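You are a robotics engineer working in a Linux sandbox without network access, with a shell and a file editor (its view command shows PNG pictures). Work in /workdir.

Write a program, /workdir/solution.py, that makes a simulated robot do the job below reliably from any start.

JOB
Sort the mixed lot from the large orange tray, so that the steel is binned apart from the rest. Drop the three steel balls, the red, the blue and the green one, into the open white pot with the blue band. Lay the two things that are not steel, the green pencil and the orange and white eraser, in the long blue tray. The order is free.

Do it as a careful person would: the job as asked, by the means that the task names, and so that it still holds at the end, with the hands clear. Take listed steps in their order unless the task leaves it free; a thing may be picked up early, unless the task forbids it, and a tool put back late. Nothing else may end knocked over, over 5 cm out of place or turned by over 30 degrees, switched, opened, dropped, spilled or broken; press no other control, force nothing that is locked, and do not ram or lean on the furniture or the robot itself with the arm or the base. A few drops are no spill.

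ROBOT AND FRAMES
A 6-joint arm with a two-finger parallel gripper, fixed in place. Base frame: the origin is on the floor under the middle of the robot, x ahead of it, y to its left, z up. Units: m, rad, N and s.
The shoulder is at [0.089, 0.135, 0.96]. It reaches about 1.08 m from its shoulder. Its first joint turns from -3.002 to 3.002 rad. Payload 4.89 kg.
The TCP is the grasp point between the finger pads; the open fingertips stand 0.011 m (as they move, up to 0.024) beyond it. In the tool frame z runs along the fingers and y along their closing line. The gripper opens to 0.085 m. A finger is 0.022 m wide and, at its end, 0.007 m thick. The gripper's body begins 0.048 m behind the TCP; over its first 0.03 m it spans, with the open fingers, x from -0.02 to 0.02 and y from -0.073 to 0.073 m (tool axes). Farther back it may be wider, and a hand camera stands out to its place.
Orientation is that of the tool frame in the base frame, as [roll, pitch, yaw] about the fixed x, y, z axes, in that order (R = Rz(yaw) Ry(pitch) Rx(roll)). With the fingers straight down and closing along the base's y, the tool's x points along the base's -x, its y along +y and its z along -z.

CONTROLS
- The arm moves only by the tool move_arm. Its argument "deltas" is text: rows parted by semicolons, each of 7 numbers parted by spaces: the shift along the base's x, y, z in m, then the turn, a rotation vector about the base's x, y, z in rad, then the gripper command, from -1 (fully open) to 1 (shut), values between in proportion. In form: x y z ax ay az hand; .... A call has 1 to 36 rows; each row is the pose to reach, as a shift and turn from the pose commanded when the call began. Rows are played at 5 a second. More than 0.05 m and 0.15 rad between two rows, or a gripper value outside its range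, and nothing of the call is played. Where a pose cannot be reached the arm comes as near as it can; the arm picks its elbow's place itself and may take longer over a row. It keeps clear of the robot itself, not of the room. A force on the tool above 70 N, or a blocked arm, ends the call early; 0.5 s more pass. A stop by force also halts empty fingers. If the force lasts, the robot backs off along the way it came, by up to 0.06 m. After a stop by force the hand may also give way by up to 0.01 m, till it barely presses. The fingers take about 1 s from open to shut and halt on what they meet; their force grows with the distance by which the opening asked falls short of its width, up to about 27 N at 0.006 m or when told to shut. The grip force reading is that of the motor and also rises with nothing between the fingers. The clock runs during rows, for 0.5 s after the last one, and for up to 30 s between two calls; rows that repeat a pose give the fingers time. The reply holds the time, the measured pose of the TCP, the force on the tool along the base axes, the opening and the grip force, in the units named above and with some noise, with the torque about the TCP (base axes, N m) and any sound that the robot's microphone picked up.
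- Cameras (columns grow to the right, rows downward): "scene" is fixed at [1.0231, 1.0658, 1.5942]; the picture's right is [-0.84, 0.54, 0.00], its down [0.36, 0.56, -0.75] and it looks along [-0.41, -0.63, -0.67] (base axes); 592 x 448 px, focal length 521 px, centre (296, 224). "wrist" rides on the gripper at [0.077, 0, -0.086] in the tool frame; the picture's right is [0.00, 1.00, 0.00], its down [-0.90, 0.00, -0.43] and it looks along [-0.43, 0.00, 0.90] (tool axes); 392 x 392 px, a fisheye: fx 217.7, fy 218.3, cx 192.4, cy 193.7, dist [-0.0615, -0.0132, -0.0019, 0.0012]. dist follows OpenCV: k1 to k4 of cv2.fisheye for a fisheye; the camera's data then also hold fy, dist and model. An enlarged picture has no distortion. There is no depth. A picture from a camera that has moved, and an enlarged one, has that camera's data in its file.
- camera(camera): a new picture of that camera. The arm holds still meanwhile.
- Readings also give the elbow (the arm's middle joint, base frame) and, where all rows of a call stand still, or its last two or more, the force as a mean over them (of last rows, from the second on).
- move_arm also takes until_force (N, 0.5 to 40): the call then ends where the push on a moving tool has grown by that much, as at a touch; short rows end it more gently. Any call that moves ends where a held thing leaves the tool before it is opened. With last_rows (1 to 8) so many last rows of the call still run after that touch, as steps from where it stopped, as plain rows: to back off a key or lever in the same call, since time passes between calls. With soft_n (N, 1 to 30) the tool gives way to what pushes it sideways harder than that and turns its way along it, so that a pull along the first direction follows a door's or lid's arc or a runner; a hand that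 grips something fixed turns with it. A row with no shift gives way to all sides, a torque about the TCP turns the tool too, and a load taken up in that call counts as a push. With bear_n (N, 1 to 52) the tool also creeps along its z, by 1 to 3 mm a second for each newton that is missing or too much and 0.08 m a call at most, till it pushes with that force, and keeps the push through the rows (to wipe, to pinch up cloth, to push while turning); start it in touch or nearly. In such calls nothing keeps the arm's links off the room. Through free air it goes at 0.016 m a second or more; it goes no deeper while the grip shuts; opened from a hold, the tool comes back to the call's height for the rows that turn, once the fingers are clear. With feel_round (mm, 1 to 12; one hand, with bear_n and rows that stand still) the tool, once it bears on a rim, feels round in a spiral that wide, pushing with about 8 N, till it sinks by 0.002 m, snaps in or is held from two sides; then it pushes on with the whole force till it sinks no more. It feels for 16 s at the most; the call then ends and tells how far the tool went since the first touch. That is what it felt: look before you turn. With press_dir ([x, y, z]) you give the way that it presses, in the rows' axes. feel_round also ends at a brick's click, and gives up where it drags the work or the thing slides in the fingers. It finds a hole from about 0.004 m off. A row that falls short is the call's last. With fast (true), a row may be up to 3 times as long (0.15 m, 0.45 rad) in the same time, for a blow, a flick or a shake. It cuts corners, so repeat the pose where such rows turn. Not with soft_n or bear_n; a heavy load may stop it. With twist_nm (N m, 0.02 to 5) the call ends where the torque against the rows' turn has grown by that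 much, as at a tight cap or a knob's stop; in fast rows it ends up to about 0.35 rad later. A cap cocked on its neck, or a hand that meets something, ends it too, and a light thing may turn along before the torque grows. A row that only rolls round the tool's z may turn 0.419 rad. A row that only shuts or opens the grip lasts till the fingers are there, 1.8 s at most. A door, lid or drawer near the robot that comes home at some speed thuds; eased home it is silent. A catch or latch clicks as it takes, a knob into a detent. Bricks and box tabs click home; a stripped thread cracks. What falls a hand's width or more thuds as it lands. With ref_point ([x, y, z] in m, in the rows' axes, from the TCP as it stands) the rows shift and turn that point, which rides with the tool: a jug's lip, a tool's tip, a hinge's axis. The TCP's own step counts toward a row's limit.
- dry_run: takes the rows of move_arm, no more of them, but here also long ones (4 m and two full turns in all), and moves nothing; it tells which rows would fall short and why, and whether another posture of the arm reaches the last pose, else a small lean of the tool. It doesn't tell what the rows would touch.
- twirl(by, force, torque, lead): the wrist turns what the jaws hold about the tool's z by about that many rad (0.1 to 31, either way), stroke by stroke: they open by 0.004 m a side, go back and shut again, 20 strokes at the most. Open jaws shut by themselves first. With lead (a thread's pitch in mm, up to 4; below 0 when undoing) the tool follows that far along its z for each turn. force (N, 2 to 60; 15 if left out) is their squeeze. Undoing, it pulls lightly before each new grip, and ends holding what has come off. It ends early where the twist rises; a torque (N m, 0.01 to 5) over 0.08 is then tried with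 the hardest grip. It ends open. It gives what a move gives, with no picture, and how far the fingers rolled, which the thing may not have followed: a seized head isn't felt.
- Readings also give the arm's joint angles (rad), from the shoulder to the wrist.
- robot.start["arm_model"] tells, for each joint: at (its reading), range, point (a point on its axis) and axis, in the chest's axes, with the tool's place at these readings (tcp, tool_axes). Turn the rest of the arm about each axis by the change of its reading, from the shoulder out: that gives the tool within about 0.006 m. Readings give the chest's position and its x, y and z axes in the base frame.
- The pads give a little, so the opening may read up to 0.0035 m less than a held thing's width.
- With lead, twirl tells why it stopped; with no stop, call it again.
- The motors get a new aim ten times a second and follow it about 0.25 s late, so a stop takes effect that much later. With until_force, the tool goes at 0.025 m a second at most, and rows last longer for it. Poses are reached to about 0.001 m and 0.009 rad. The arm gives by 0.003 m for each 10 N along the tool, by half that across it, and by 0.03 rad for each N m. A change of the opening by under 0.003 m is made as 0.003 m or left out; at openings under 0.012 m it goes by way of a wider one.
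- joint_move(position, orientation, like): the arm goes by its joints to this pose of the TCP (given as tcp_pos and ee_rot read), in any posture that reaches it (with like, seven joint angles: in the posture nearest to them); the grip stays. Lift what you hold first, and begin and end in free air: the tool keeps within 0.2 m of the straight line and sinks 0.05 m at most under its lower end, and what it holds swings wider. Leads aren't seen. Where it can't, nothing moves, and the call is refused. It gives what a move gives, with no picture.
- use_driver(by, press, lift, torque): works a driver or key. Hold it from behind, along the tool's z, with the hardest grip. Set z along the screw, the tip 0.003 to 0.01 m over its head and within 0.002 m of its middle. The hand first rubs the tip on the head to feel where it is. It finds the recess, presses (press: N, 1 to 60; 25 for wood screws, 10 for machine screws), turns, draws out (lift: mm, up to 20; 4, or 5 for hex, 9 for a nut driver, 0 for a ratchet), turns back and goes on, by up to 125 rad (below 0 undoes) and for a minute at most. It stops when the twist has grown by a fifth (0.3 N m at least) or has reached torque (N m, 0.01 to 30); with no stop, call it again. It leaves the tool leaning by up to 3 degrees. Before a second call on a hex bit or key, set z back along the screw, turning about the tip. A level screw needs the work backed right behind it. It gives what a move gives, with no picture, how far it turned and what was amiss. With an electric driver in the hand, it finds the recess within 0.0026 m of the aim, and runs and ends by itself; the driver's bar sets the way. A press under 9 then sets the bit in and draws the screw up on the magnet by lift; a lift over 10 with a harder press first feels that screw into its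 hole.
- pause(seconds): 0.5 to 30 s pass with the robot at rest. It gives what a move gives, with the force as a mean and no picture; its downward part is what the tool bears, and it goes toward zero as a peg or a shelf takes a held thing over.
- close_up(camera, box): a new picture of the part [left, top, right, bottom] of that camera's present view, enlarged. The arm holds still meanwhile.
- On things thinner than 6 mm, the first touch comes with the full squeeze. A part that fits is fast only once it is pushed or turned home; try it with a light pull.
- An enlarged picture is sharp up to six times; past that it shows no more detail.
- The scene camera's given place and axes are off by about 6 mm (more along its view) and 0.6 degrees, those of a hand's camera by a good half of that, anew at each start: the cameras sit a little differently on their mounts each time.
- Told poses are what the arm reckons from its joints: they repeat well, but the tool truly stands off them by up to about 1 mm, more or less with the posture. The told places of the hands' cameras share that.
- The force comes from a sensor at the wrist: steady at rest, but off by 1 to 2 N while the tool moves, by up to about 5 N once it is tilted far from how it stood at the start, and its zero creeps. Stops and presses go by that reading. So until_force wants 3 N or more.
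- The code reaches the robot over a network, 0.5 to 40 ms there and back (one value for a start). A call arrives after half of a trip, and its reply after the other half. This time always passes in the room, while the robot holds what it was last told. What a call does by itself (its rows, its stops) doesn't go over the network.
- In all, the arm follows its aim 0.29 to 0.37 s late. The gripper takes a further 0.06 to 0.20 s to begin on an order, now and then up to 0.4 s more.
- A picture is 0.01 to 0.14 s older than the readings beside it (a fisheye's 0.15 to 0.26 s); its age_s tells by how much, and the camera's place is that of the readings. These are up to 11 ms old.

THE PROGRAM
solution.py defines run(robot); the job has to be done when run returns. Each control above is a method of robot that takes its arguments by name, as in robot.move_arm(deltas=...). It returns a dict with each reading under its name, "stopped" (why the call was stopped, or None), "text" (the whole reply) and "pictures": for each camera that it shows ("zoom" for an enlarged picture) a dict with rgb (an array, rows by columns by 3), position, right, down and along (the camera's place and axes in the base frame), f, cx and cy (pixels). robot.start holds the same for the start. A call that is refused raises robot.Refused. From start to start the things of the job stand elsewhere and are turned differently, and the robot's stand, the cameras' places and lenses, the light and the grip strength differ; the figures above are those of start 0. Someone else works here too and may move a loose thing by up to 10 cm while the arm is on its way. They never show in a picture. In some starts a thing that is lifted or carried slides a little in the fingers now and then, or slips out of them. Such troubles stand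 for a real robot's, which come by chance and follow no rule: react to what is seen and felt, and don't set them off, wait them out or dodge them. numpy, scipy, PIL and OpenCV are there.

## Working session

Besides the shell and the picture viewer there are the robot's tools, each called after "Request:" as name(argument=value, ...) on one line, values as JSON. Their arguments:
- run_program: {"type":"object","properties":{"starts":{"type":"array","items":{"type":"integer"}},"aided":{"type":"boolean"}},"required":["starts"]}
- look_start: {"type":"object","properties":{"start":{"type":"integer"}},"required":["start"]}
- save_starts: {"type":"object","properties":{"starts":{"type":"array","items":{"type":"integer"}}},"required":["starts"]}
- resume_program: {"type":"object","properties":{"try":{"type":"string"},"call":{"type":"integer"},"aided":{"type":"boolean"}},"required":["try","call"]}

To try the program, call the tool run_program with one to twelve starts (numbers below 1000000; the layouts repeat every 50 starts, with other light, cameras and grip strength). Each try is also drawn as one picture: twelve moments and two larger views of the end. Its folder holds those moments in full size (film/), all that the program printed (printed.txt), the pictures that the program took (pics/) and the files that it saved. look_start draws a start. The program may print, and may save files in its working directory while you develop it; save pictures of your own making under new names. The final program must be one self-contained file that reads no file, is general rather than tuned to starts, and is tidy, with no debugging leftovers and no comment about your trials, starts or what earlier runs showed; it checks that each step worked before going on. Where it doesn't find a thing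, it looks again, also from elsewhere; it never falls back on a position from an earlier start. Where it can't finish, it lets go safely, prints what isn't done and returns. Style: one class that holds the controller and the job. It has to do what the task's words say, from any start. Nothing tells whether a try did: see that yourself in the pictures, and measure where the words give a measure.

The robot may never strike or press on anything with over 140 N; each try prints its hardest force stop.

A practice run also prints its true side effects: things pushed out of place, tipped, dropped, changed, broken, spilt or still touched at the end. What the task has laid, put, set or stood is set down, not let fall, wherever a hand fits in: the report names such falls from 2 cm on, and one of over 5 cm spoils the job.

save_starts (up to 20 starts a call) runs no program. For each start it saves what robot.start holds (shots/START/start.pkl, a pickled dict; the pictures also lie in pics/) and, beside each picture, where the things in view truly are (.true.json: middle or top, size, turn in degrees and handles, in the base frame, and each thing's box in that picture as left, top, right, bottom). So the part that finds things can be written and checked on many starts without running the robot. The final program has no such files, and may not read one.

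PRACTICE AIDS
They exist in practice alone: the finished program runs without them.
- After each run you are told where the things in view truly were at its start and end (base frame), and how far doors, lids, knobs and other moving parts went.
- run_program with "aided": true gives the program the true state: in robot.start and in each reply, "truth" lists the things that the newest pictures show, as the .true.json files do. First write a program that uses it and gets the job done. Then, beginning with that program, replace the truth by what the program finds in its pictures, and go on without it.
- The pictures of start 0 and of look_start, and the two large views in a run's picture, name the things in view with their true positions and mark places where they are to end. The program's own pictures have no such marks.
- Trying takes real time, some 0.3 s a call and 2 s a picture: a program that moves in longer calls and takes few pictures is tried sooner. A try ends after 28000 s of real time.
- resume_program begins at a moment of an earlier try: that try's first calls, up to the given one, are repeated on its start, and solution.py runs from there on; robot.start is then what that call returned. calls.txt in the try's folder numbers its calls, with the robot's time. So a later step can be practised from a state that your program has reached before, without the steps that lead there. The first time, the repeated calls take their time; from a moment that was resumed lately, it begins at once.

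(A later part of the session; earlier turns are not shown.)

View /workdir/pics/a.png

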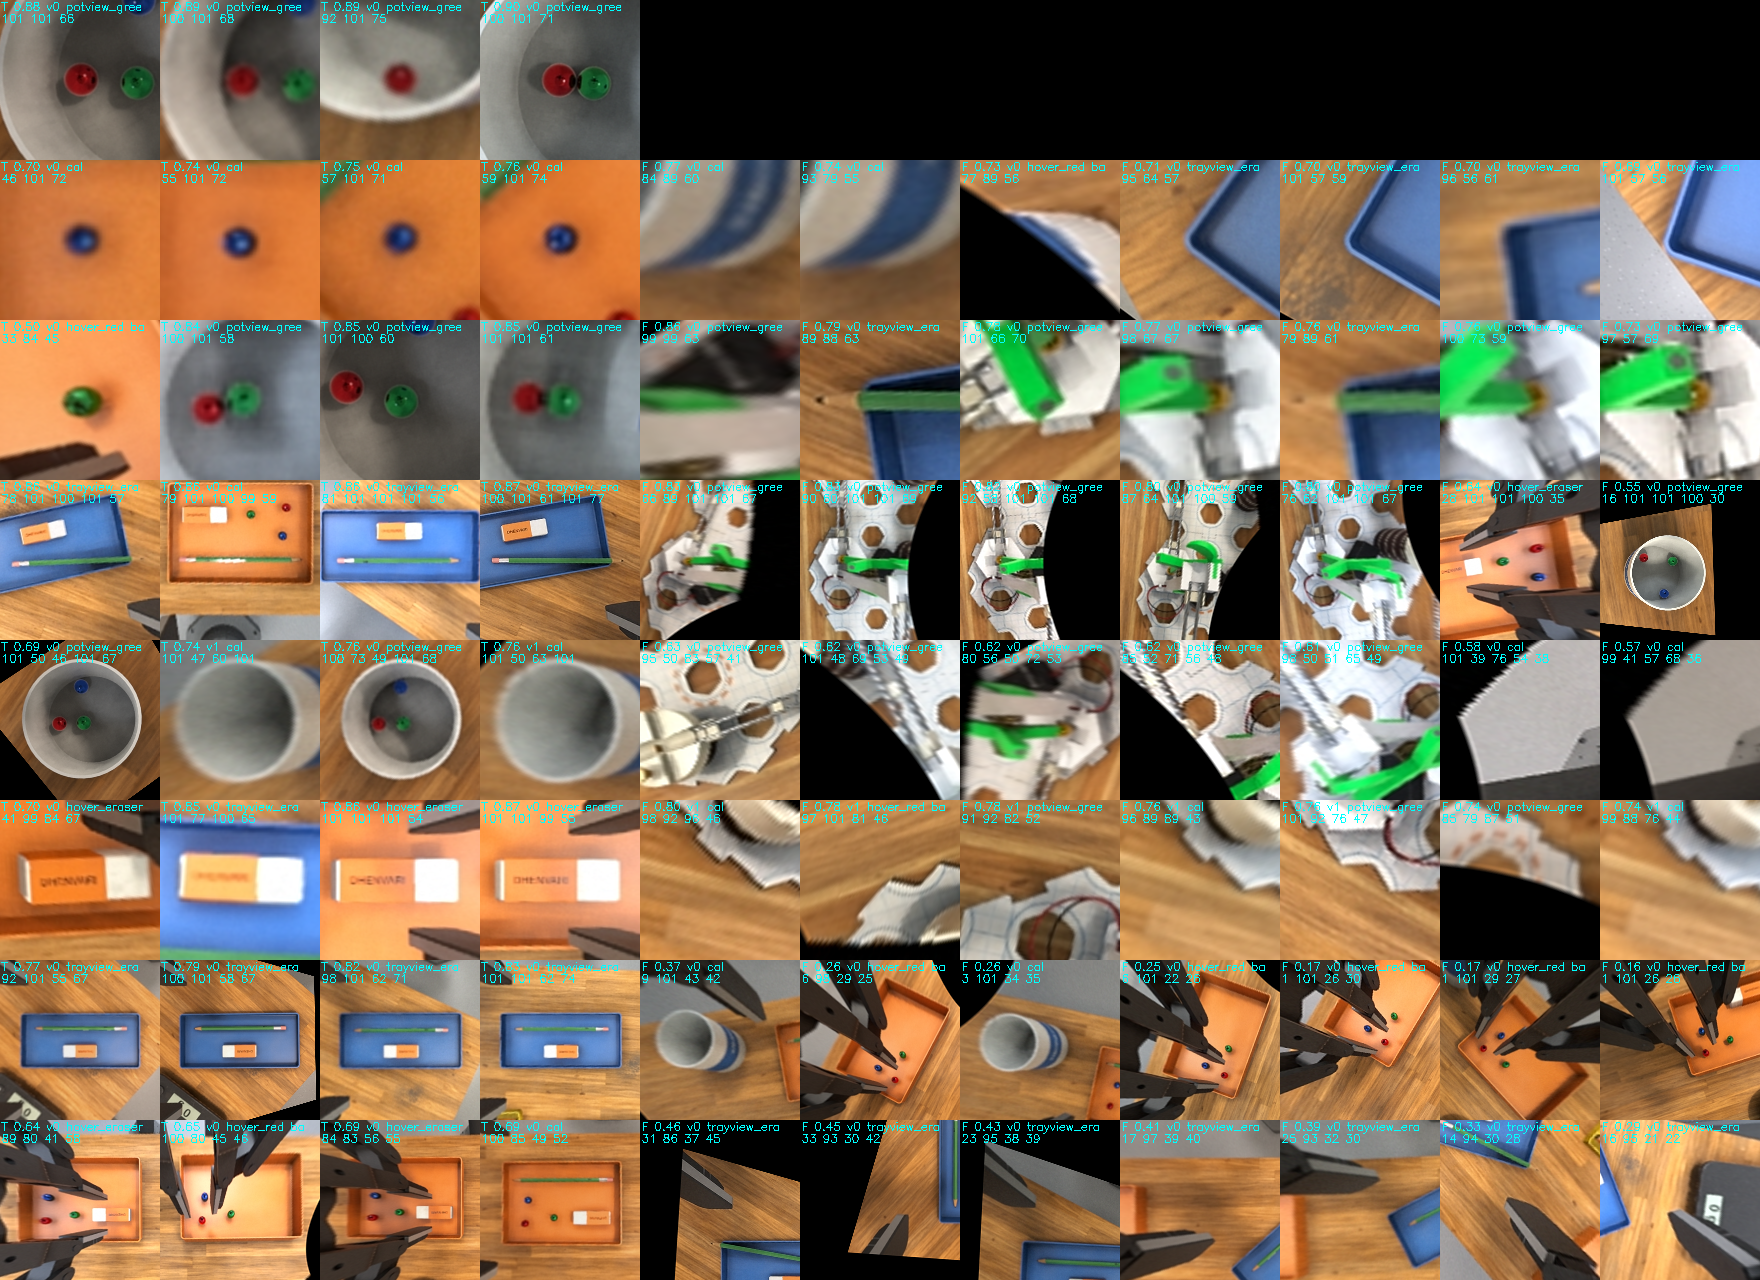

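```bash
cd /workdir && ls && cat core.py
```

```text
aided.py
core.py
mont.py
mounts.pkl
o1.txt
o2.txt
offline.py
pics
runs
shots
showlog.py
showmany.py
solution.py
start0
stats.py
t1.py
t2.py
t3.py
t4.py
t5.py
tools_show.py
"""Sort the orange tray: the steel balls go into the pot, pencil and eraser into the blue tray.

Things are found by fitting simple models (coloured patches and outlines) to the pictures. A
thing's place is [x, y, yaw] in the base frame; a pose of the tool is (position, rotation).
"""
from itertools import product

import cv2
import numpy as np
from scipy.optimize import least_squares
from scipy.spatial.transform import Rotation

UP = np.array([0.0, 0.0, 1.0])

# The hand.
FULL_OPENING = 0.0853
HAND_CAMERA = np.array([0.077, 0.0, -0.086])
PAD_HALF_WIDTH, PAD_THICKNESS = 0.011, 0.007
BACK_HALF_WIDTH, FINGER_THICKNESS = 0.007, 0.0135  # the finger's back, which carries the pad
BACK_SETBACK = 0.0065                              # how far above the tip that back ends
ROLL_LIMIT = 2.97
ROLL_OUTWARD = 2.85                                # wrist roll that has the camera on the far side

# The things: half length, half width and height above the trays' floor.
BALLS = ("red ball", "blue ball", "green ball")
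LOT = ("pencil", "eraser") + BALLS
TRAYS = ("orange tray", "blue tray")
SIZE = {
    "pencil": (0.086, 0.0037, 0.0072),
    "eraser": (0.031, 0.011, 0.012),
    "orange tray": (0.0997, 0.0697, 0.014),
    "blue tray": (0.1097, 0.0498, 0.012),
    "pot": (0.0411, 0.0411, 0.058),
    **{ball: (0.00635, 0.00635, 0.0127) for ball in BALLS},
}
WALL = 0.0022
BENCH_HEIGHT = 0.8  # first guess only; the height is measured


class Mishap(Exception):
    """A step did not go as planned."""


def unit(v):
    return v / np.linalg.norm(v, axis=-1, keepdims=True)


def level(angle):
    """The horizontal unit vector at this angle."""
    return np.stack([np.cos(angle), np.sin(angle), np.zeros_like(angle)], axis=-1)


def wrap(angle, period=2 * np.pi):
    return (angle + period / 2) % period - period / 2


def ramp(values, low, high):
    return np.clip((values - low) / (high - low), 0, 1)


def grid(xs, ys, zs):
    return np.array(list(product(np.atleast_1d(xs), np.atleast_1d(ys), np.atleast_1d(zs))), float)


def circle(radius, z, count, half_angle=np.pi):
    """Points on a circle, or on its arc about +x, and their outward normals."""
    normals = level((2 * np.arange(count) + 1 - count) / count * half_angle)
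    return radius * normals + z * UP, normals


def rectangle(half_x, half_y, z, spacing):
    """Points on a rectangle's sides and their outward normals."""
    xs, ys = (np.arange(1 - n, n, 2) * h / n for h in (half_x, half_y) for n in [round(2 * h / spacing)])
    sides, ends = grid(xs, (-half_y, half_y), z), grid((-half_x, half_x), ys, z)
    return np.vstack([sides, ends]), np.sign(np.vstack([sides * (0, 1, 0), ends * (1, 0, 0)]))


def to_base(points, place):
    """Points (x, y) of a thing's own frame, in the base frame."""
    c, s = np.cos(place[2]), np.sin(place[2])
    return np.asarray(points)[..., :2] @ [[c, s], [-s, c]] + place[:2]


def to_local(points, place):
    c, s = np.cos(place[2]), np.sin(place[2])
    return (np.asarray(points)[..., :2] - place[:2]) @ [[c, -s], [s, c]]


def box_distance(points, half_x, half_y):
    """Signed distance of points (x, y) from a centred rectangle, negative inside it."""
    over = np.abs(points) - (half_x, half_y)
    return np.linalg.norm(np.maximum(over, 0), axis=-1) + np.minimum(over.max(axis=-1), 0)


class Sorter:
    """The controller and the job."""

    def __init__(self, robot):
        self.robot = robot
        self.reading = robot.start
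        self.aim = self.pose()            # the pose last commanded
        self.opening = FULL_OPENING       # the opening last commanded
        self.held = None                  # what the fingers hold, and how
        self.where = {}                   # name -> place, as last seen
        self.floor = BENCH_HEIGHT + 0.002  # height of the trays' floor
        self.mount = np.zeros(6)          # hand camera's true shift and turn on its mount
        self.models = self.build_models()

        arm = robot.start["arm_model"]
        point, axis = np.array(arm["point"]), np.array(arm["axis"])
        self.root = point[0] + robot.start["chest position"]
        self.side_offset = (point[5] - point[0]) @ axis[1]
        self.arm_length = sum(np.linalg.norm(np.cross(point[b] - point[a], axis[1]))
                              for a, b in ((1, 3), (3, 4)))
        self.wrist_length = abs((point[6] - point[5]) @ axis[5])
        self.hand_length = abs((arm["tcp"] - point[5]) @ axis[6])

    # ------------------------------------------------------------------ seeing

    @staticmethod
    def build_models():
        """The ways each thing may look, in its own frame.

        A part is ("is" or "not", colour, points) or ("edge", points, normals). The seed
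        (colour, x, z, radius) is a patch that is looked for first. Places are tried at `step`
        apart and turned by `turn`; a model without a turn faces the camera.
        """
        def disc(radius, z):
            return np.vstack([circle(radius, z, 12)[0], circle(radius / 2, z, 6)[0]])

        models = {}
        for ball in BALLS:
            colour, radius = ball.split()[0], SIZE[ball][0]
            models[ball] = [dict(seed=(colour, 0, radius, 0.003), step=0.003, sphere=radius, parts=[
                ("is", colour, disc(0.004, 0)),
                ("not", colour, circle(0.0095, 0, 16)[0]),
                ("edge", *circle(radius, 0, 24))])]

        paint = np.linspace(-0.059, 0.069, 24)
        sides = grid(paint, (-0.0036, 0.0036), 0.004)
        models["pencil"] = [dict(seed=("green", 0, 0.004, 0.002), step=0.003, turn=0.06, parts=[
            ("is", "green", grid(paint, (-0.0015, 0.0015), 0.004)),
            ("not", "green", grid(paint[::2], (-0.008, 0.008), 0.004)),
            ("not", "green", grid((-0.072, -0.068, -0.065, 0.075, 0.078, 0.082), 0, 0.004)),
            ("not", "warm", grid(np.linspace(-0.073, -0.065, 4), (-0.001, 0.001), 0.005)),
            ("edge", sides, np.sign(sides * (0, 1, 0)))])]

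        models["eraser"] = [dict(seed=("white", 0.02, top, half_y / 2), step=0.003, turn=0.1, parts=[
            ("is", "white", grid(np.linspace(0.011, 0.028, 4), np.linspace(0.0025 - half_y, half_y - 0.0025, 4), top)),
            ("is", "warm", grid(np.linspace(-0.025, 0.006, 6), (0.003 - half_y, half_y - 0.003), top)),
            ("not", "white", rectangle(0.016, half_y + 0.005, top / 2, 0.008)[0] + (0.02, 0, 0)),
            ("edge", *rectangle(0.0302, half_y, top, 0.003))])
            for half_y, top in ((0.011, 0.012), (0.006, 0.022))]  # flat, or on its edge

        for tray in TRAYS:
            colour, (half_x, half_y, top) = tray.split()[0], SIZE[tray]
            models[tray] = [dict(seed=(colour, 0, top / 2, 0.7 * half_y), step=0.008, turn=0.1, parts=[
                ("is", colour, rectangle(half_x - 0.007, half_y - 0.007, top / 2, 0.015)[0]),
                ("not", colour, rectangle(half_x + 0.009, half_y + 0.009, top / 2, 0.015)[0]),
                ("edge", *rectangle(half_x, half_y, top, 0.01)),
                ("edge", *rectangle(half_x - WALL, half_y - WALL, top, 0.01))])]

        radius, _, top = SIZE["pot"]
        mouth = [("is", "grey", disc(0.034, top)), ("edge", *circle(radius, top, 36))]
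        from_above = dict(seed=("grey", 0, top, 0.03), step=0.005, parts=mouth + [
            ("is", "white", circle(radius - WALL / 2, top, 24)[0]),
            ("not", "white", circle(radius + 0.005, top, 24)[0]),
            ("edge", *circle(radius - WALL, top, 36))])
        from_aside = dict(seed=("blue", radius, 0.028, 0.002), step=0.005, parts=mouth + [
            ("is", "blue", np.vstack([circle(radius, z, 12, 1.2)[0] for z in (0.021, 0.035)])),
            ("not", "blue", np.vstack([circle(radius, z, 12, 1.0)[0] for z in (0.007, 0.049)]))])
        models["pot"] = [from_above, from_aside]
        return models

    def make_view(self, picture, on_hand):
        """A picture as colour maps (NaN where the hand hides it) with its camera's geometry."""
        rgb = cv2.GaussianBlur(picture["rgb"].astype(np.float32), (0, 0), 0.6)
        tone = np.log(rgb + 10)
        rg, gb = tone[..., 0] - tone[..., 1], tone[..., 1] - tone[..., 2]
        warm = ramp(np.minimum(rg, gb + 0.1), 0.12, 0.25)
        redness = (rgb[..., 0] - rgb[..., 1]) / np.maximum(rgb[..., 0] - rgb[..., 2], 10) + rg / 4
        wood = np.percentile(redness[warm > 0.99], 35) if (warm > 0.99).any() else 0.55
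        grey = 1 - ramp(np.maximum(np.abs(rg), np.abs(gb)), 0.13, 0.26)
        maps = dict(
            tone=tone, warm=warm, grey=grey,
            white=grey * ramp(rgb.min(axis=2), 100, 160),
            orange=warm * ramp(redness, wood + 0.01, wood + 0.1),
            red=ramp(np.minimum(rg - gb, rg - 0.3), 0.2, 0.5),
            green=ramp(np.minimum(0.1 - rg, gb - 0.1), 0.0, 0.18),
            blue=ramp(np.minimum(-gb, -(rg + gb) / 2), 0.1, 0.22))
        view = dict(
            maps=maps, dist=picture.get("dist"),
            focal=np.array([picture["f"], picture.get("fy", picture["f"])]),
            centre=np.array([picture["cx"], picture["cy"]]),
            told=(np.array(picture["position"]), np.array([picture[k] for k in ("right", "down", "along")])))
        view["position"], view["axes"] = view["told"]
        if on_hand:
            hidden = self.hidden_by_hand(view, rgb.shape[:2])
            for values in maps.values():
                values[hidden] = np.nan
            view["position"], view["axes"] = self.mounted(view, self.mount)
        return view

    @staticmethod
    def mounted(view, mount):
        """Position and axes of the hand camera, given its error on the mount."""
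        position, axes = view["told"]
        return position + mount[:3] @ axes, Rotation.from_rotvec(mount[3:]).as_matrix() @ axes

    def hidden_by_hand(self, view, shape):
        """The pixels that may show the fingers, what they hold or the lens's dark border."""
        rays = (np.dstack(np.indices(shape)[::-1]) - view["centre"]) / view["focal"]
        radius = np.linalg.norm(rays, axis=2) + 1e-9
        angle = np.arctan(radius)
        if view["dist"] is not None:
            angle = radius * (1 - view["dist"][0] * radius ** 2 - 2 * view["dist"][1] * radius ** 4)
        rays = np.dstack([rays * (np.sin(angle) / radius)[..., None], np.cos(angle)])
        rays = rays @ view["told"][1] @ self.pose()[1]
        width = self.reading["grip_width"]
        tip = self.tip_length(width)

        near = HAND_CAMERA + rays * (0.064 / np.maximum(-rays[..., :1], 1e-6))
        across, depth = np.abs(near[..., 1]), near[..., 2]
        hidden = depth < tip + 0.004
        hidden &= (across < width / 2 + 0.022) | (depth < -0.005)
        if self.held:
            top = HAND_CAMERA + rays * ((tip - 0.006 - HAND_CAMERA[2]) / np.maximum(rays[..., 2:], 1e-6))
            own = to_local(top, np.append(self.held["offset"][:2], self.held["turn"]))
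            hidden |= box_distance(own, *SIZE[self.held["name"]][:2]) < 0.007
        else:
            hidden &= (1.35 * across > width / 2 - 0.003) | (depth < -0.035)
        if view["dist"] is not None:
            hidden |= radius > 0.96
        return hidden

    @staticmethod
    def project(view, points):
        local = (points - view["position"]) @ view["axes"].T
        depth = np.where(local[..., 2] > 0.01, local[..., 2], np.nan)
        plane = local[..., :2] / depth[..., None]
        if view["dist"] is not None:
            radius = np.hypot(plane[..., 0], plane[..., 1]) + 1e-9
            angle = np.arctan(radius)
            stretch = np.polyval([*view["dist"][::-1], 1], angle * angle)
            plane = plane * (angle * stretch / radius)[..., None]
        return plane * view["focal"] + view["centre"]

    def sample(self, view, colour, points):
        pixels = np.nan_to_num(self.project(view, points), nan=-9).clip(-9, 9999).astype(np.float32)
        return cv2.remap(view["maps"][colour], pixels, None, cv2.INTER_LINEAR,
                         borderMode=cv2.BORDER_CONSTANT, borderValue=(np.nan,) * 4)

    @staticmethod
    def seen_mean(values):
        """Mean over each row's visible samples; too few of them count against it."""
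        return np.nansum(values, axis=1) / np.maximum(np.isfinite(values).sum(axis=1), 0.45 * values.shape[1])

    def score(self, view, model, places, slack):
        """How well a model fits at each place (0 to 1), allowing its edges some slack."""
        origins = np.column_stack([places[:, :2], np.full(len(places), self.floor + model.get("sphere", 0))])
        to_camera = view["position"] - origins
        if "sphere" in model:
            z = unit(to_camera)
            x = unit(np.cross(view["axes"][1], z))
        else:
            z, x = np.broadcast_to(UP, origins.shape), level(places[:, 2])
        frames = np.stack([x, np.cross(z, x), z], axis=1)
        pixel = np.median(np.linalg.norm(to_camera, axis=1)) / view["focal"][0]
        slack = max(slack, 0.9 * pixel, 0.0005)

        def at(colour, points):
            return self.sample(view, colour, origins[:, None] + points @ frames)

        total = np.ones(len(places))
        for kind, first, second in model["parts"]:
            if kind == "edge":
                jump = np.abs(at("tone", first + slack * second) - at("tone", first - slack * second)).mean(axis=2)
                values = jump / (jump + 0.12)
            else:
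                values = at(first, second) if kind == "is" else 1 - at(first, second)
            total *= self.seen_mean(values) + 0.01
        return total ** (1 / len(model["parts"]))

    def refine(self, view, model, place):
        """Climb from a place to the best fit near it; gives (score, place)."""
        turns = np.array([0, -1, 1]) * model["turn"] / 2 if "turn" in model else 0
        moves = grid((0, -model["step"] / 2, model["step"] / 2), (0, -model["step"] / 2, model["step"] / 2), turns)
        scale = 1.0
        for _ in range(60):
            trials = np.column_stack([to_base(scale * moves, place), place[2] + scale * moves[:, 2]])
            scores = self.score(view, model, trials, scale * model["step"] / 4)
            best = scores.argmax()
            place = trials[best]
            if best == 0:
                scale /= 2
                if scale * model["step"] < 0.0003:
                    break
        return scores[best], place

    def match(self, view, name, around, radius):
        """The best fits (score, place) of a thing within a radius of a point, the best first."""
        def in_batches(function, rows):
            return np.concatenate([function(part) for part in np.array_split(rows, len(rows) // 4000 + 1)])

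        fits = []
        for model in self.models[name]:
            colour, seed_x, seed_z, seed_radius = model["seed"]
            steps = np.arange(-radius - seed_x, radius + seed_x, model["step"])
            spots = np.dstack(np.meshgrid(steps, steps, 0.0)).reshape(-1, 3)
            spots = spots[np.linalg.norm(spots, axis=1) <= radius + seed_x] + (*around[:2], self.floor + seed_z)
            patch = np.vstack([circle(seed_radius, 0, 6)[0], np.zeros(3)])
            strength = in_batches(lambda part: self.seen_mean(self.sample(view, colour, part[:, None] + patch)), spots)
            turns = np.arange(0, np.pi if name in TRAYS else 2 * np.pi, model.get("turn", 7.0))
            keep = np.argsort(-strength)[:60000 // len(turns)]
            spots = np.repeat(spots[keep[strength[keep] > 0.3]], len(turns), axis=0)
            if not len(spots):
                continue
            to_camera = view["position"] - spots
            yaws = np.resize(turns, len(spots)) if "turn" in model else np.arctan2(to_camera[:, 1], to_camera[:, 0])
            places = np.column_stack([(spots - seed_x * level(yaws))[:, :2], yaws])
            scores = in_batches(lambda part: self.score(view, model, part, model["step"] / 2), places)
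            for _ in range(4):
                place = places[scores.argmax()]
                if scores.max() > 0.2:
                    fits.append(self.refine(view, model, place))
                scores[np.linalg.norm(places[:, :2] - place[:2], axis=1) < 2.5 * model["step"]] = 0
        return sorted(fits, key=lambda fit: -fit[0])
```

```bash
cd /workdir && cat aided.py && cat offline.py
```

```text
import pickle
import numpy as np
from scipy.spatial.transform import Rotation

UP = np.array([0.0, 0.0, 1.0])
FULL = 0.0853


def unit(v):
    return v / np.linalg.norm(v)


def flat(a):
    return np.array([np.cos(a), np.sin(a), 0.0])


class Sorter:
    def __init__(self, robot):
        self.robot = robot
        self.state = robot.start
        self.aim = self.pose()
        self.opening = FULL
        m = robot.start["arm_model"]
        pt, ax = np.array(m["point"]), np.array(m["axis"])
        self.root = pt[0] + robot.start["chest position"]
        self.side = (pt[5] - pt[0]) @ ax[1]
        self.span = sum(np.linalg.norm(np.cross(pt[b] - pt[a], ax[1])) for a, b in ((1, 3), (3, 4)))
        self.wrist = abs((pt[6] - pt[5]) @ ax[5])
        self.hand = abs((m["tcp"] - pt[5]) @ ax[6])
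        self.truth = {}
        self.log = []
        self.note(robot.start, 'start')

    def note(self, r, tag):
        for t in r.get('truth', []):
            c = np.array(t.get('centre', t.get('top')))
            old = self.truth.get(t['name'])
            if old is not None and np.linalg.norm(old[0][:2] - c[:2]) > 0.004 and 'battery' not in t['name']:
                print(f"   [{self.state['clock']}] {tag}: {t['name']} {old[0]} {np.degrees(old[1]):.0f} -> {c} {t.get('yaw',0)} tilt {t.get('tilt')}")
            self.truth[t['name']] = (c, np.radians(t.get('yaw',0)))
        if r.get('pictures'):
            self.log.append(dict(tag=tag, pictures=r['pictures'], truth=r.get('truth'), pose=self.pose(), width=self.state['grip_width']))

    def look(self, tag, zoom=None):
        self.note(self.robot.camera(camera='wrist'), tag)
        if zoom is not None:
            self.note(self.robot.close_up(camera='wrist', box=zoom), tag + '_zoom')

    def pose(self):
        return np.array(self.state["tcp_pos"]), Rotation.from_euler("xyz", self.state["ee_rot"]).as_matrix()

    def arm_axes(self, p, z):
        w = p - self.hand * z - self.root
        swing = np.arctan2(w[1], w[0]) - np.arcsin(self.side / np.hypot(w[0], w[1]))
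        across = flat(swing + np.pi / 2)
        out = unit(np.cross(z, across))
        return swing, out, np.linalg.norm(w - self.wrist * out - self.side * across)

    def roll(self, p, R):
        out = self.arm_axes(p, R[:, 2])[1]
        return np.arctan2(out @ R[:, 1], -out @ R[:, 0])

    def rolled(self, p, z, roll):
        out = self.arm_axes(p, z)[1]
        x = -out * np.cos(roll) - np.cross(z, out) * np.sin(roll)
        return np.column_stack([x, np.cross(z, x), z])

    def reaches(self, p, R):
        return self.arm_axes(p, R[:, 2])[2] < self.span - 0.008 and abs(self.roll(p, R)) < 2.97

    def upright(self, heading):
        return np.column_stack([flat(heading), flat(heading - np.pi / 2), -UP])

    def leaned(self, point, R, held, back=0.04, least=0.0):
        swing = self.arm_axes(point, -UP)[0]
        for lean in np.arange(least, 0.9, 0.02):
            Rl = Rotation.from_rotvec(lean * flat(swing - np.pi / 2)).as_matrix() @ R
            p = point - Rl @ held
            if self.reaches(p, Rl) and self.reaches(p - back * Rl[:, 2], Rl):
                return p, Rl, lean
        return None

    def play(self, poses, **kw):
        grip = np.clip(1 - 2 * self.opening / FULL, -1, 1)
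        while poses:
            p0, R0 = self.aim
            rows = []
            for p, R in poses[:36]:
                turn = Rotation.from_matrix(R @ R0.T).as_rotvec()
                if np.linalg.norm(turn) > 2.9:
                    break
                rows.append(" ".join(f"{v:.5f}" for v in (*(p - p0), *turn, grip)))
            self.state = self.robot.move_arm(deltas=";".join(rows), **kw)
            self.note(self.state, 'move')
            self.aim, poses = poses[len(rows) - 1], poses[len(rows):]
            if self.state["stopped"] or np.linalg.norm(self.pose()[0] - self.aim[0]) > 0.005:
                if 'until_force' not in kw or 'as was asked' not in str(self.state['stopped']): print('  stop', self.state['clock'], self.state['stopped'], self.pose()[0], self.aim[0], self.state['grip_width'])
                self.aim = self.pose()
                return False
        return True

    def path(self, start, goal, step):
        (p0, R0), (p1, R1) = start, goal
        r0, r1 = self.roll(p0, R0), self.roll(p1, R1)
        turn = abs(r1 - r0) + np.linalg.norm(R1[:, 2] - R0[:, 2]) + 2 * np.linalg.norm(p1 - p0)
        n = int(max(np.linalg.norm(p1 - p0) / step, turn / 0.14)) + 1
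        poses = []
        for s in np.arange(1, n + 1) / n:
            p, z = p0 + s * (p1 - p0), unit(R0[:, 2] + s * (R1[:, 2] - R0[:, 2]))
            poses.append((p, self.rolled(p, z, r0 + s * (r1 - r0))))
        return poses

    def move(self, *goals, step=0.04, **kw):
        poses = []
        for a, b in zip((self.aim,) + goals, goals):
            poses += self.path(a, b, step)
        return self.play(poses + [poses[-1]], **kw)

    def grip(self, w):
        self.opening = w
        self.play([self.aim] * 3)

    def inside(self, p, R):
        p = p.copy()
        while self.arm_axes(p, R[:, 2])[2] > self.span - 0.006:
            p -= 0.002 * flat(self.arm_axes(p, R[:, 2])[0])
        return p, R

    def travel(self, goal, height, step=0.04):
        p0, R0 = self.aim
        p1, R1 = goal
        a = self.inside(np.array([p0[0], p0[1], max(p0[2], height)]), R0)
        b = self.inside(np.array([p1[0], p1[1], max(p1[2], height)]), R1)
        return self.move(a, b, goal, step=step)

    def view_pose(self, target, dist, roll):
        swing = self.arm_axes(target, -UP)[0]
        R = self.upright(swing + np.pi - roll)
        return self.leaned(target, R, np.array([0.077 - 0.28 * dist, 0, -0.086 + 0.96 * dist]), back=0)[:2]

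    def pick(self, name):
        ball = 'ball' in name
        self.opening = {'pencil': 0.023, 'eraser': 0.04}.get(name, 0.03)
        last = None
        for k in range(4):
            c, yaw = self.truth[name]
            if last is not None and np.linalg.norm(c - last) < 0.002:
                break
            last = c
            swing = self.arm_axes(c, -UP)[0]
            now = self.roll(*self.aim)
            if ball:
                h = swing + np.pi - np.sign(now) * 2.8
            else:
                h = min((yaw, yaw + np.pi), key=lambda h: abs(self.roll(c, self.upright(h)) - now))
            floor = c[2] - {'pencil': 0.004, 'eraser': 0.006}.get(name, 0.0064)
            p, R, lean = self.leaned(np.array([c[0], c[1], floor + 0.006]), self.upright(h), np.array([0, 0, 0.018]))
            self.travel((p - 0.03 * R[:, 2], R), 0.88)
            self.look('hover_' + name, [120, 130, 265, 275])
        self.move((p - 0.008 * R[:, 2], R), step=0.005, until_force=4)
        self.move((p + 0.005 * R[:, 2], R), step=0.002, until_force=3.5)
        touch = self.pose()[0]
        self.move((self.aim[0] + 0.001 * UP, R))
        self.grip(0)
        w = self.state['grip_width']
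        print(name, 'lean %.2f' % lean, 'touch', touch, 'z', self.pose()[0][2], 'width', w, self.state['grasp_force'], self.state['wrist_force'])
        ok = self.move((p - 0.04 * R[:, 2], R), step=0.02)
        print('  lifted', self.state['grip_width'], self.state['grasp_force'])
        self.look('lift_' + name)
        self.held = R.T @ (c - touch - 0.001 * UP)
        self.held[1] = 0
        self.held_R = R
        return ok and self.state['grip_width'] > 0.003

    def drop(self, name):
        last = None
        for k in range(4):
            c, _ = self.truth['ball pot']
            if last is not None and np.linalg.norm(c - last) < 0.002:
                break
            last = c
            swing = self.arm_axes(c, -UP)[0]
            h = swing + np.pi - np.sign(self.roll(*self.aim)) * 2.8
            p, R, lean = self.leaned(np.array([c[0], c[1], 0.838]), self.upright(h), self.held, back=0.06, least=0.1)
            if not self.travel((p - 0.055 / np.cos(lean) * R[:, 2], R), 0.905, step=0.025):
                return False
            self.look('pot_' + name)
        self.move((p, R), step=0.005, until_force=4)
        self.look('inpot_' + name)
        w = self.state['grip_width']
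        self.grip(0.022)
        print('  drop lean %.2f' % lean, w, self.state['wrist_force'], self.state['joint angles'], self.state['text'].split('chest axes')[1][52:])
        self.move((p - 0.07 * R[:, 2], R), step=0.02)
        self.opening = FULL
        self.move(self.view_pose(np.array([c[0], c[1], 0.80]), 0.25, self.roll(*self.aim)))
        self.look('potview_' + name, [130, 95, 255, 220])
        return True

    def lay(self, name):
        last = None
        for k in range(4):
            c, yaw = self.truth['blue rail tray']
            if last is not None and np.linalg.norm(c[:2] - last[:2]) < 0.002:
                break
            last = c
            n = flat(yaw + np.pi / 2)
            n = n * np.sign(n @ c)
            spot = c + n * (0.02 if name == 'eraser' else -0.02)
            spot[2] = 0.802 + (0.006 if name == 'eraser' else 0.004)
            now = self.roll(*self.aim)
            h = min((yaw, yaw + np.pi), key=lambda h: abs(self.roll(c, self.upright(h)) - now) + 10 * (abs(self.roll(c, self.upright(h))) > 2.9))
            p, R, lean = self.leaned(spot, self.upright(h), self.held)
            if not self.travel(self.inside(p + 0.05 * UP, R), 0.88, step=0.025):
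                return False
            self.look('tray_' + name)
        self.move((p + 0.008 * UP, R), step=0.005, until_force=4)
        self.move((p - 0.005 * UP, R), step=0.002, until_force=3.5)
        print('  lay lean %.2f' % lean, self.pose()[0], p, self.state['grip_width'], self.state['wrist_force'])
        self.move((self.aim[0] + 0.001 * UP, R))
        self.grip(self.state['grip_width'] + 0.012)
        self.move((p - 0.04 * R[:, 2], R), step=0.02)
        self.opening = FULL
        self.travel(self.view_pose(c, 0.25, self.roll(*self.aim)), 0.9)
        self.look('trayview_' + name, [90, 55, 295, 260])
        return True

    def work(self):
        c = (self.truth['pencil'][0] + self.truth['eraser'][0]) / 2 + [0.02, -0.015, 0]
        for roll in (0, 1.4, 2.8):
            self.travel(self.view_pose(c, 0.25, roll), 0.95)
            self.look('cal', [100, 65, 285, 250])
        for name in ('pencil', 'eraser', 'red ball', 'blue ball', 'green ball'):
            for k in range(3):
                if self.pick(name) and (self.drop if 'ball' in name else self.lay)(name):
                    break
                print('  LOST', name, self.state['text'].split('chest axes')[1][52:])
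                self.opening = FULL
                p, R = self.aim
                self.travel(self.view_pose(np.array([p[0], p[1], 0.8]), 0.3, self.roll(p, R)), 0.92)
                self.look('lost_' + name)
                self.note(self.robot.camera(camera='scene'), 'lostscene')
                if self.truth[name][0][2] < 0.79: break


def run(robot):
    import sys
    sys.stdout=open('dev.txt','w')
    s = Sorter(robot)
    try:
        s.work()
    finally:
        pickle.dump(s.log, open('log.pkl', 'wb'))
    sys.stdout.flush()
import pickle,glob,json,numpy as np,cv2,time,importlib,sys
from scipy.spatial.transform import Rotation
from scipy.optimize import least_squares
import core
from core import *
if not hasattr(Sorter,'pose'):
    Sorter.pose=lambda s:(np.array(s.reading['tcp_pos']),Rotation.from_euler('xyz',s.reading['ee_rot']).as_matrix())
    Sorter.tip_length=staticmethod(lambda w:0.0243-0.057+np.sqrt(0.057**2-(w/2-0.0063)**2))
def best(f): return f[0] if f else (0,np.zeros(3))
class Fake: pass
def mk(s=0):
    f=Fake(); f.start=pickle.load(open(f'shots/{s}/start.pkl','rb')); return Sorter(f)
TN={'pot':'ball pot',"pot's side":'ball pot','blue tray':'blue rail tray','orange tray':'orange block tray'}
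def truth(T,name):
    for t in T or []:
        if t['name']==TN.get(name,name):
            c=t.get('centre',t.get('top')); return np.array([c[0],c[1],np.radians(t['yaw'])]),c[2]
    return None,None
def viewof(S,e):
    p,R=e['pose']; S.reading=dict(tcp_pos=p,ee_rot=Rotation.from_matrix(R).as_euler('xyz'),grip_width=e['width'])
    S.held=e.get('held')
    for k in ('lift_','tray_','pot_','inpot_'):
        if e['tag'].startswith(k): S.held=dict(name=e['tag'][len(k):],offset=np.zeros(3),turn=0.)
    k,pic=list(e['pictures'].items())[0]
    return S.make_view(pic,np.linalg.norm(pic['position']-p)<0.2)
def ortho(S,v,rgb,place,hx,hy,z,res):
    xs=np.arange(-hx,hx,res); ys=np.arange(hy,-hy,-res)
    P=to_base(np.dstack(np.meshgrid(xs,ys)),place); P=np.dstack([P,np.full(P.shape[:2],z)])
    return cv2.remap(rgb,S.project(v,P).astype(np.float32),None,cv2.INTER_CUBIC)
def calib(S,L):
    obs=[]
    for e in L:
        if e['tag'] in('cal_zoom',) or e['tag'].endswith('ball_zoom') and e['tag'].startswith('hover'):
            v=viewof(S,e)
            for b in BALLS:
                t,z=truth(e['truth'],b)
                if t is None or (e['tag'].startswith('hover') and b not in e['tag']): continue
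                sc,pl=best(S.match(v,b,t,0.02))
                if sc>0.5: obs.append((v,np.array([t[0],t[1],0.80835]),S.project(v,np.array([pl[0],pl[1],S.floor+0.00635]))))
    def res(m):
        r=[m[:3]/0.004*0.0003,m[3:]/0.007*0.0003]
        for v,P,px in obs:
            w=dict(v); w['position'],w['axes']=S.mounted(v,m)
            r.append((S.project(w,P)-px)/v['focal']*np.linalg.norm(P-v['position']))
        return np.concatenate(r)*1000
    o=least_squares(res,np.zeros(6),x_scale=0.003); S.mount=o.x
    return o.x,np.sqrt(np.mean(o.fun[6:]**2)),len(obs)
```

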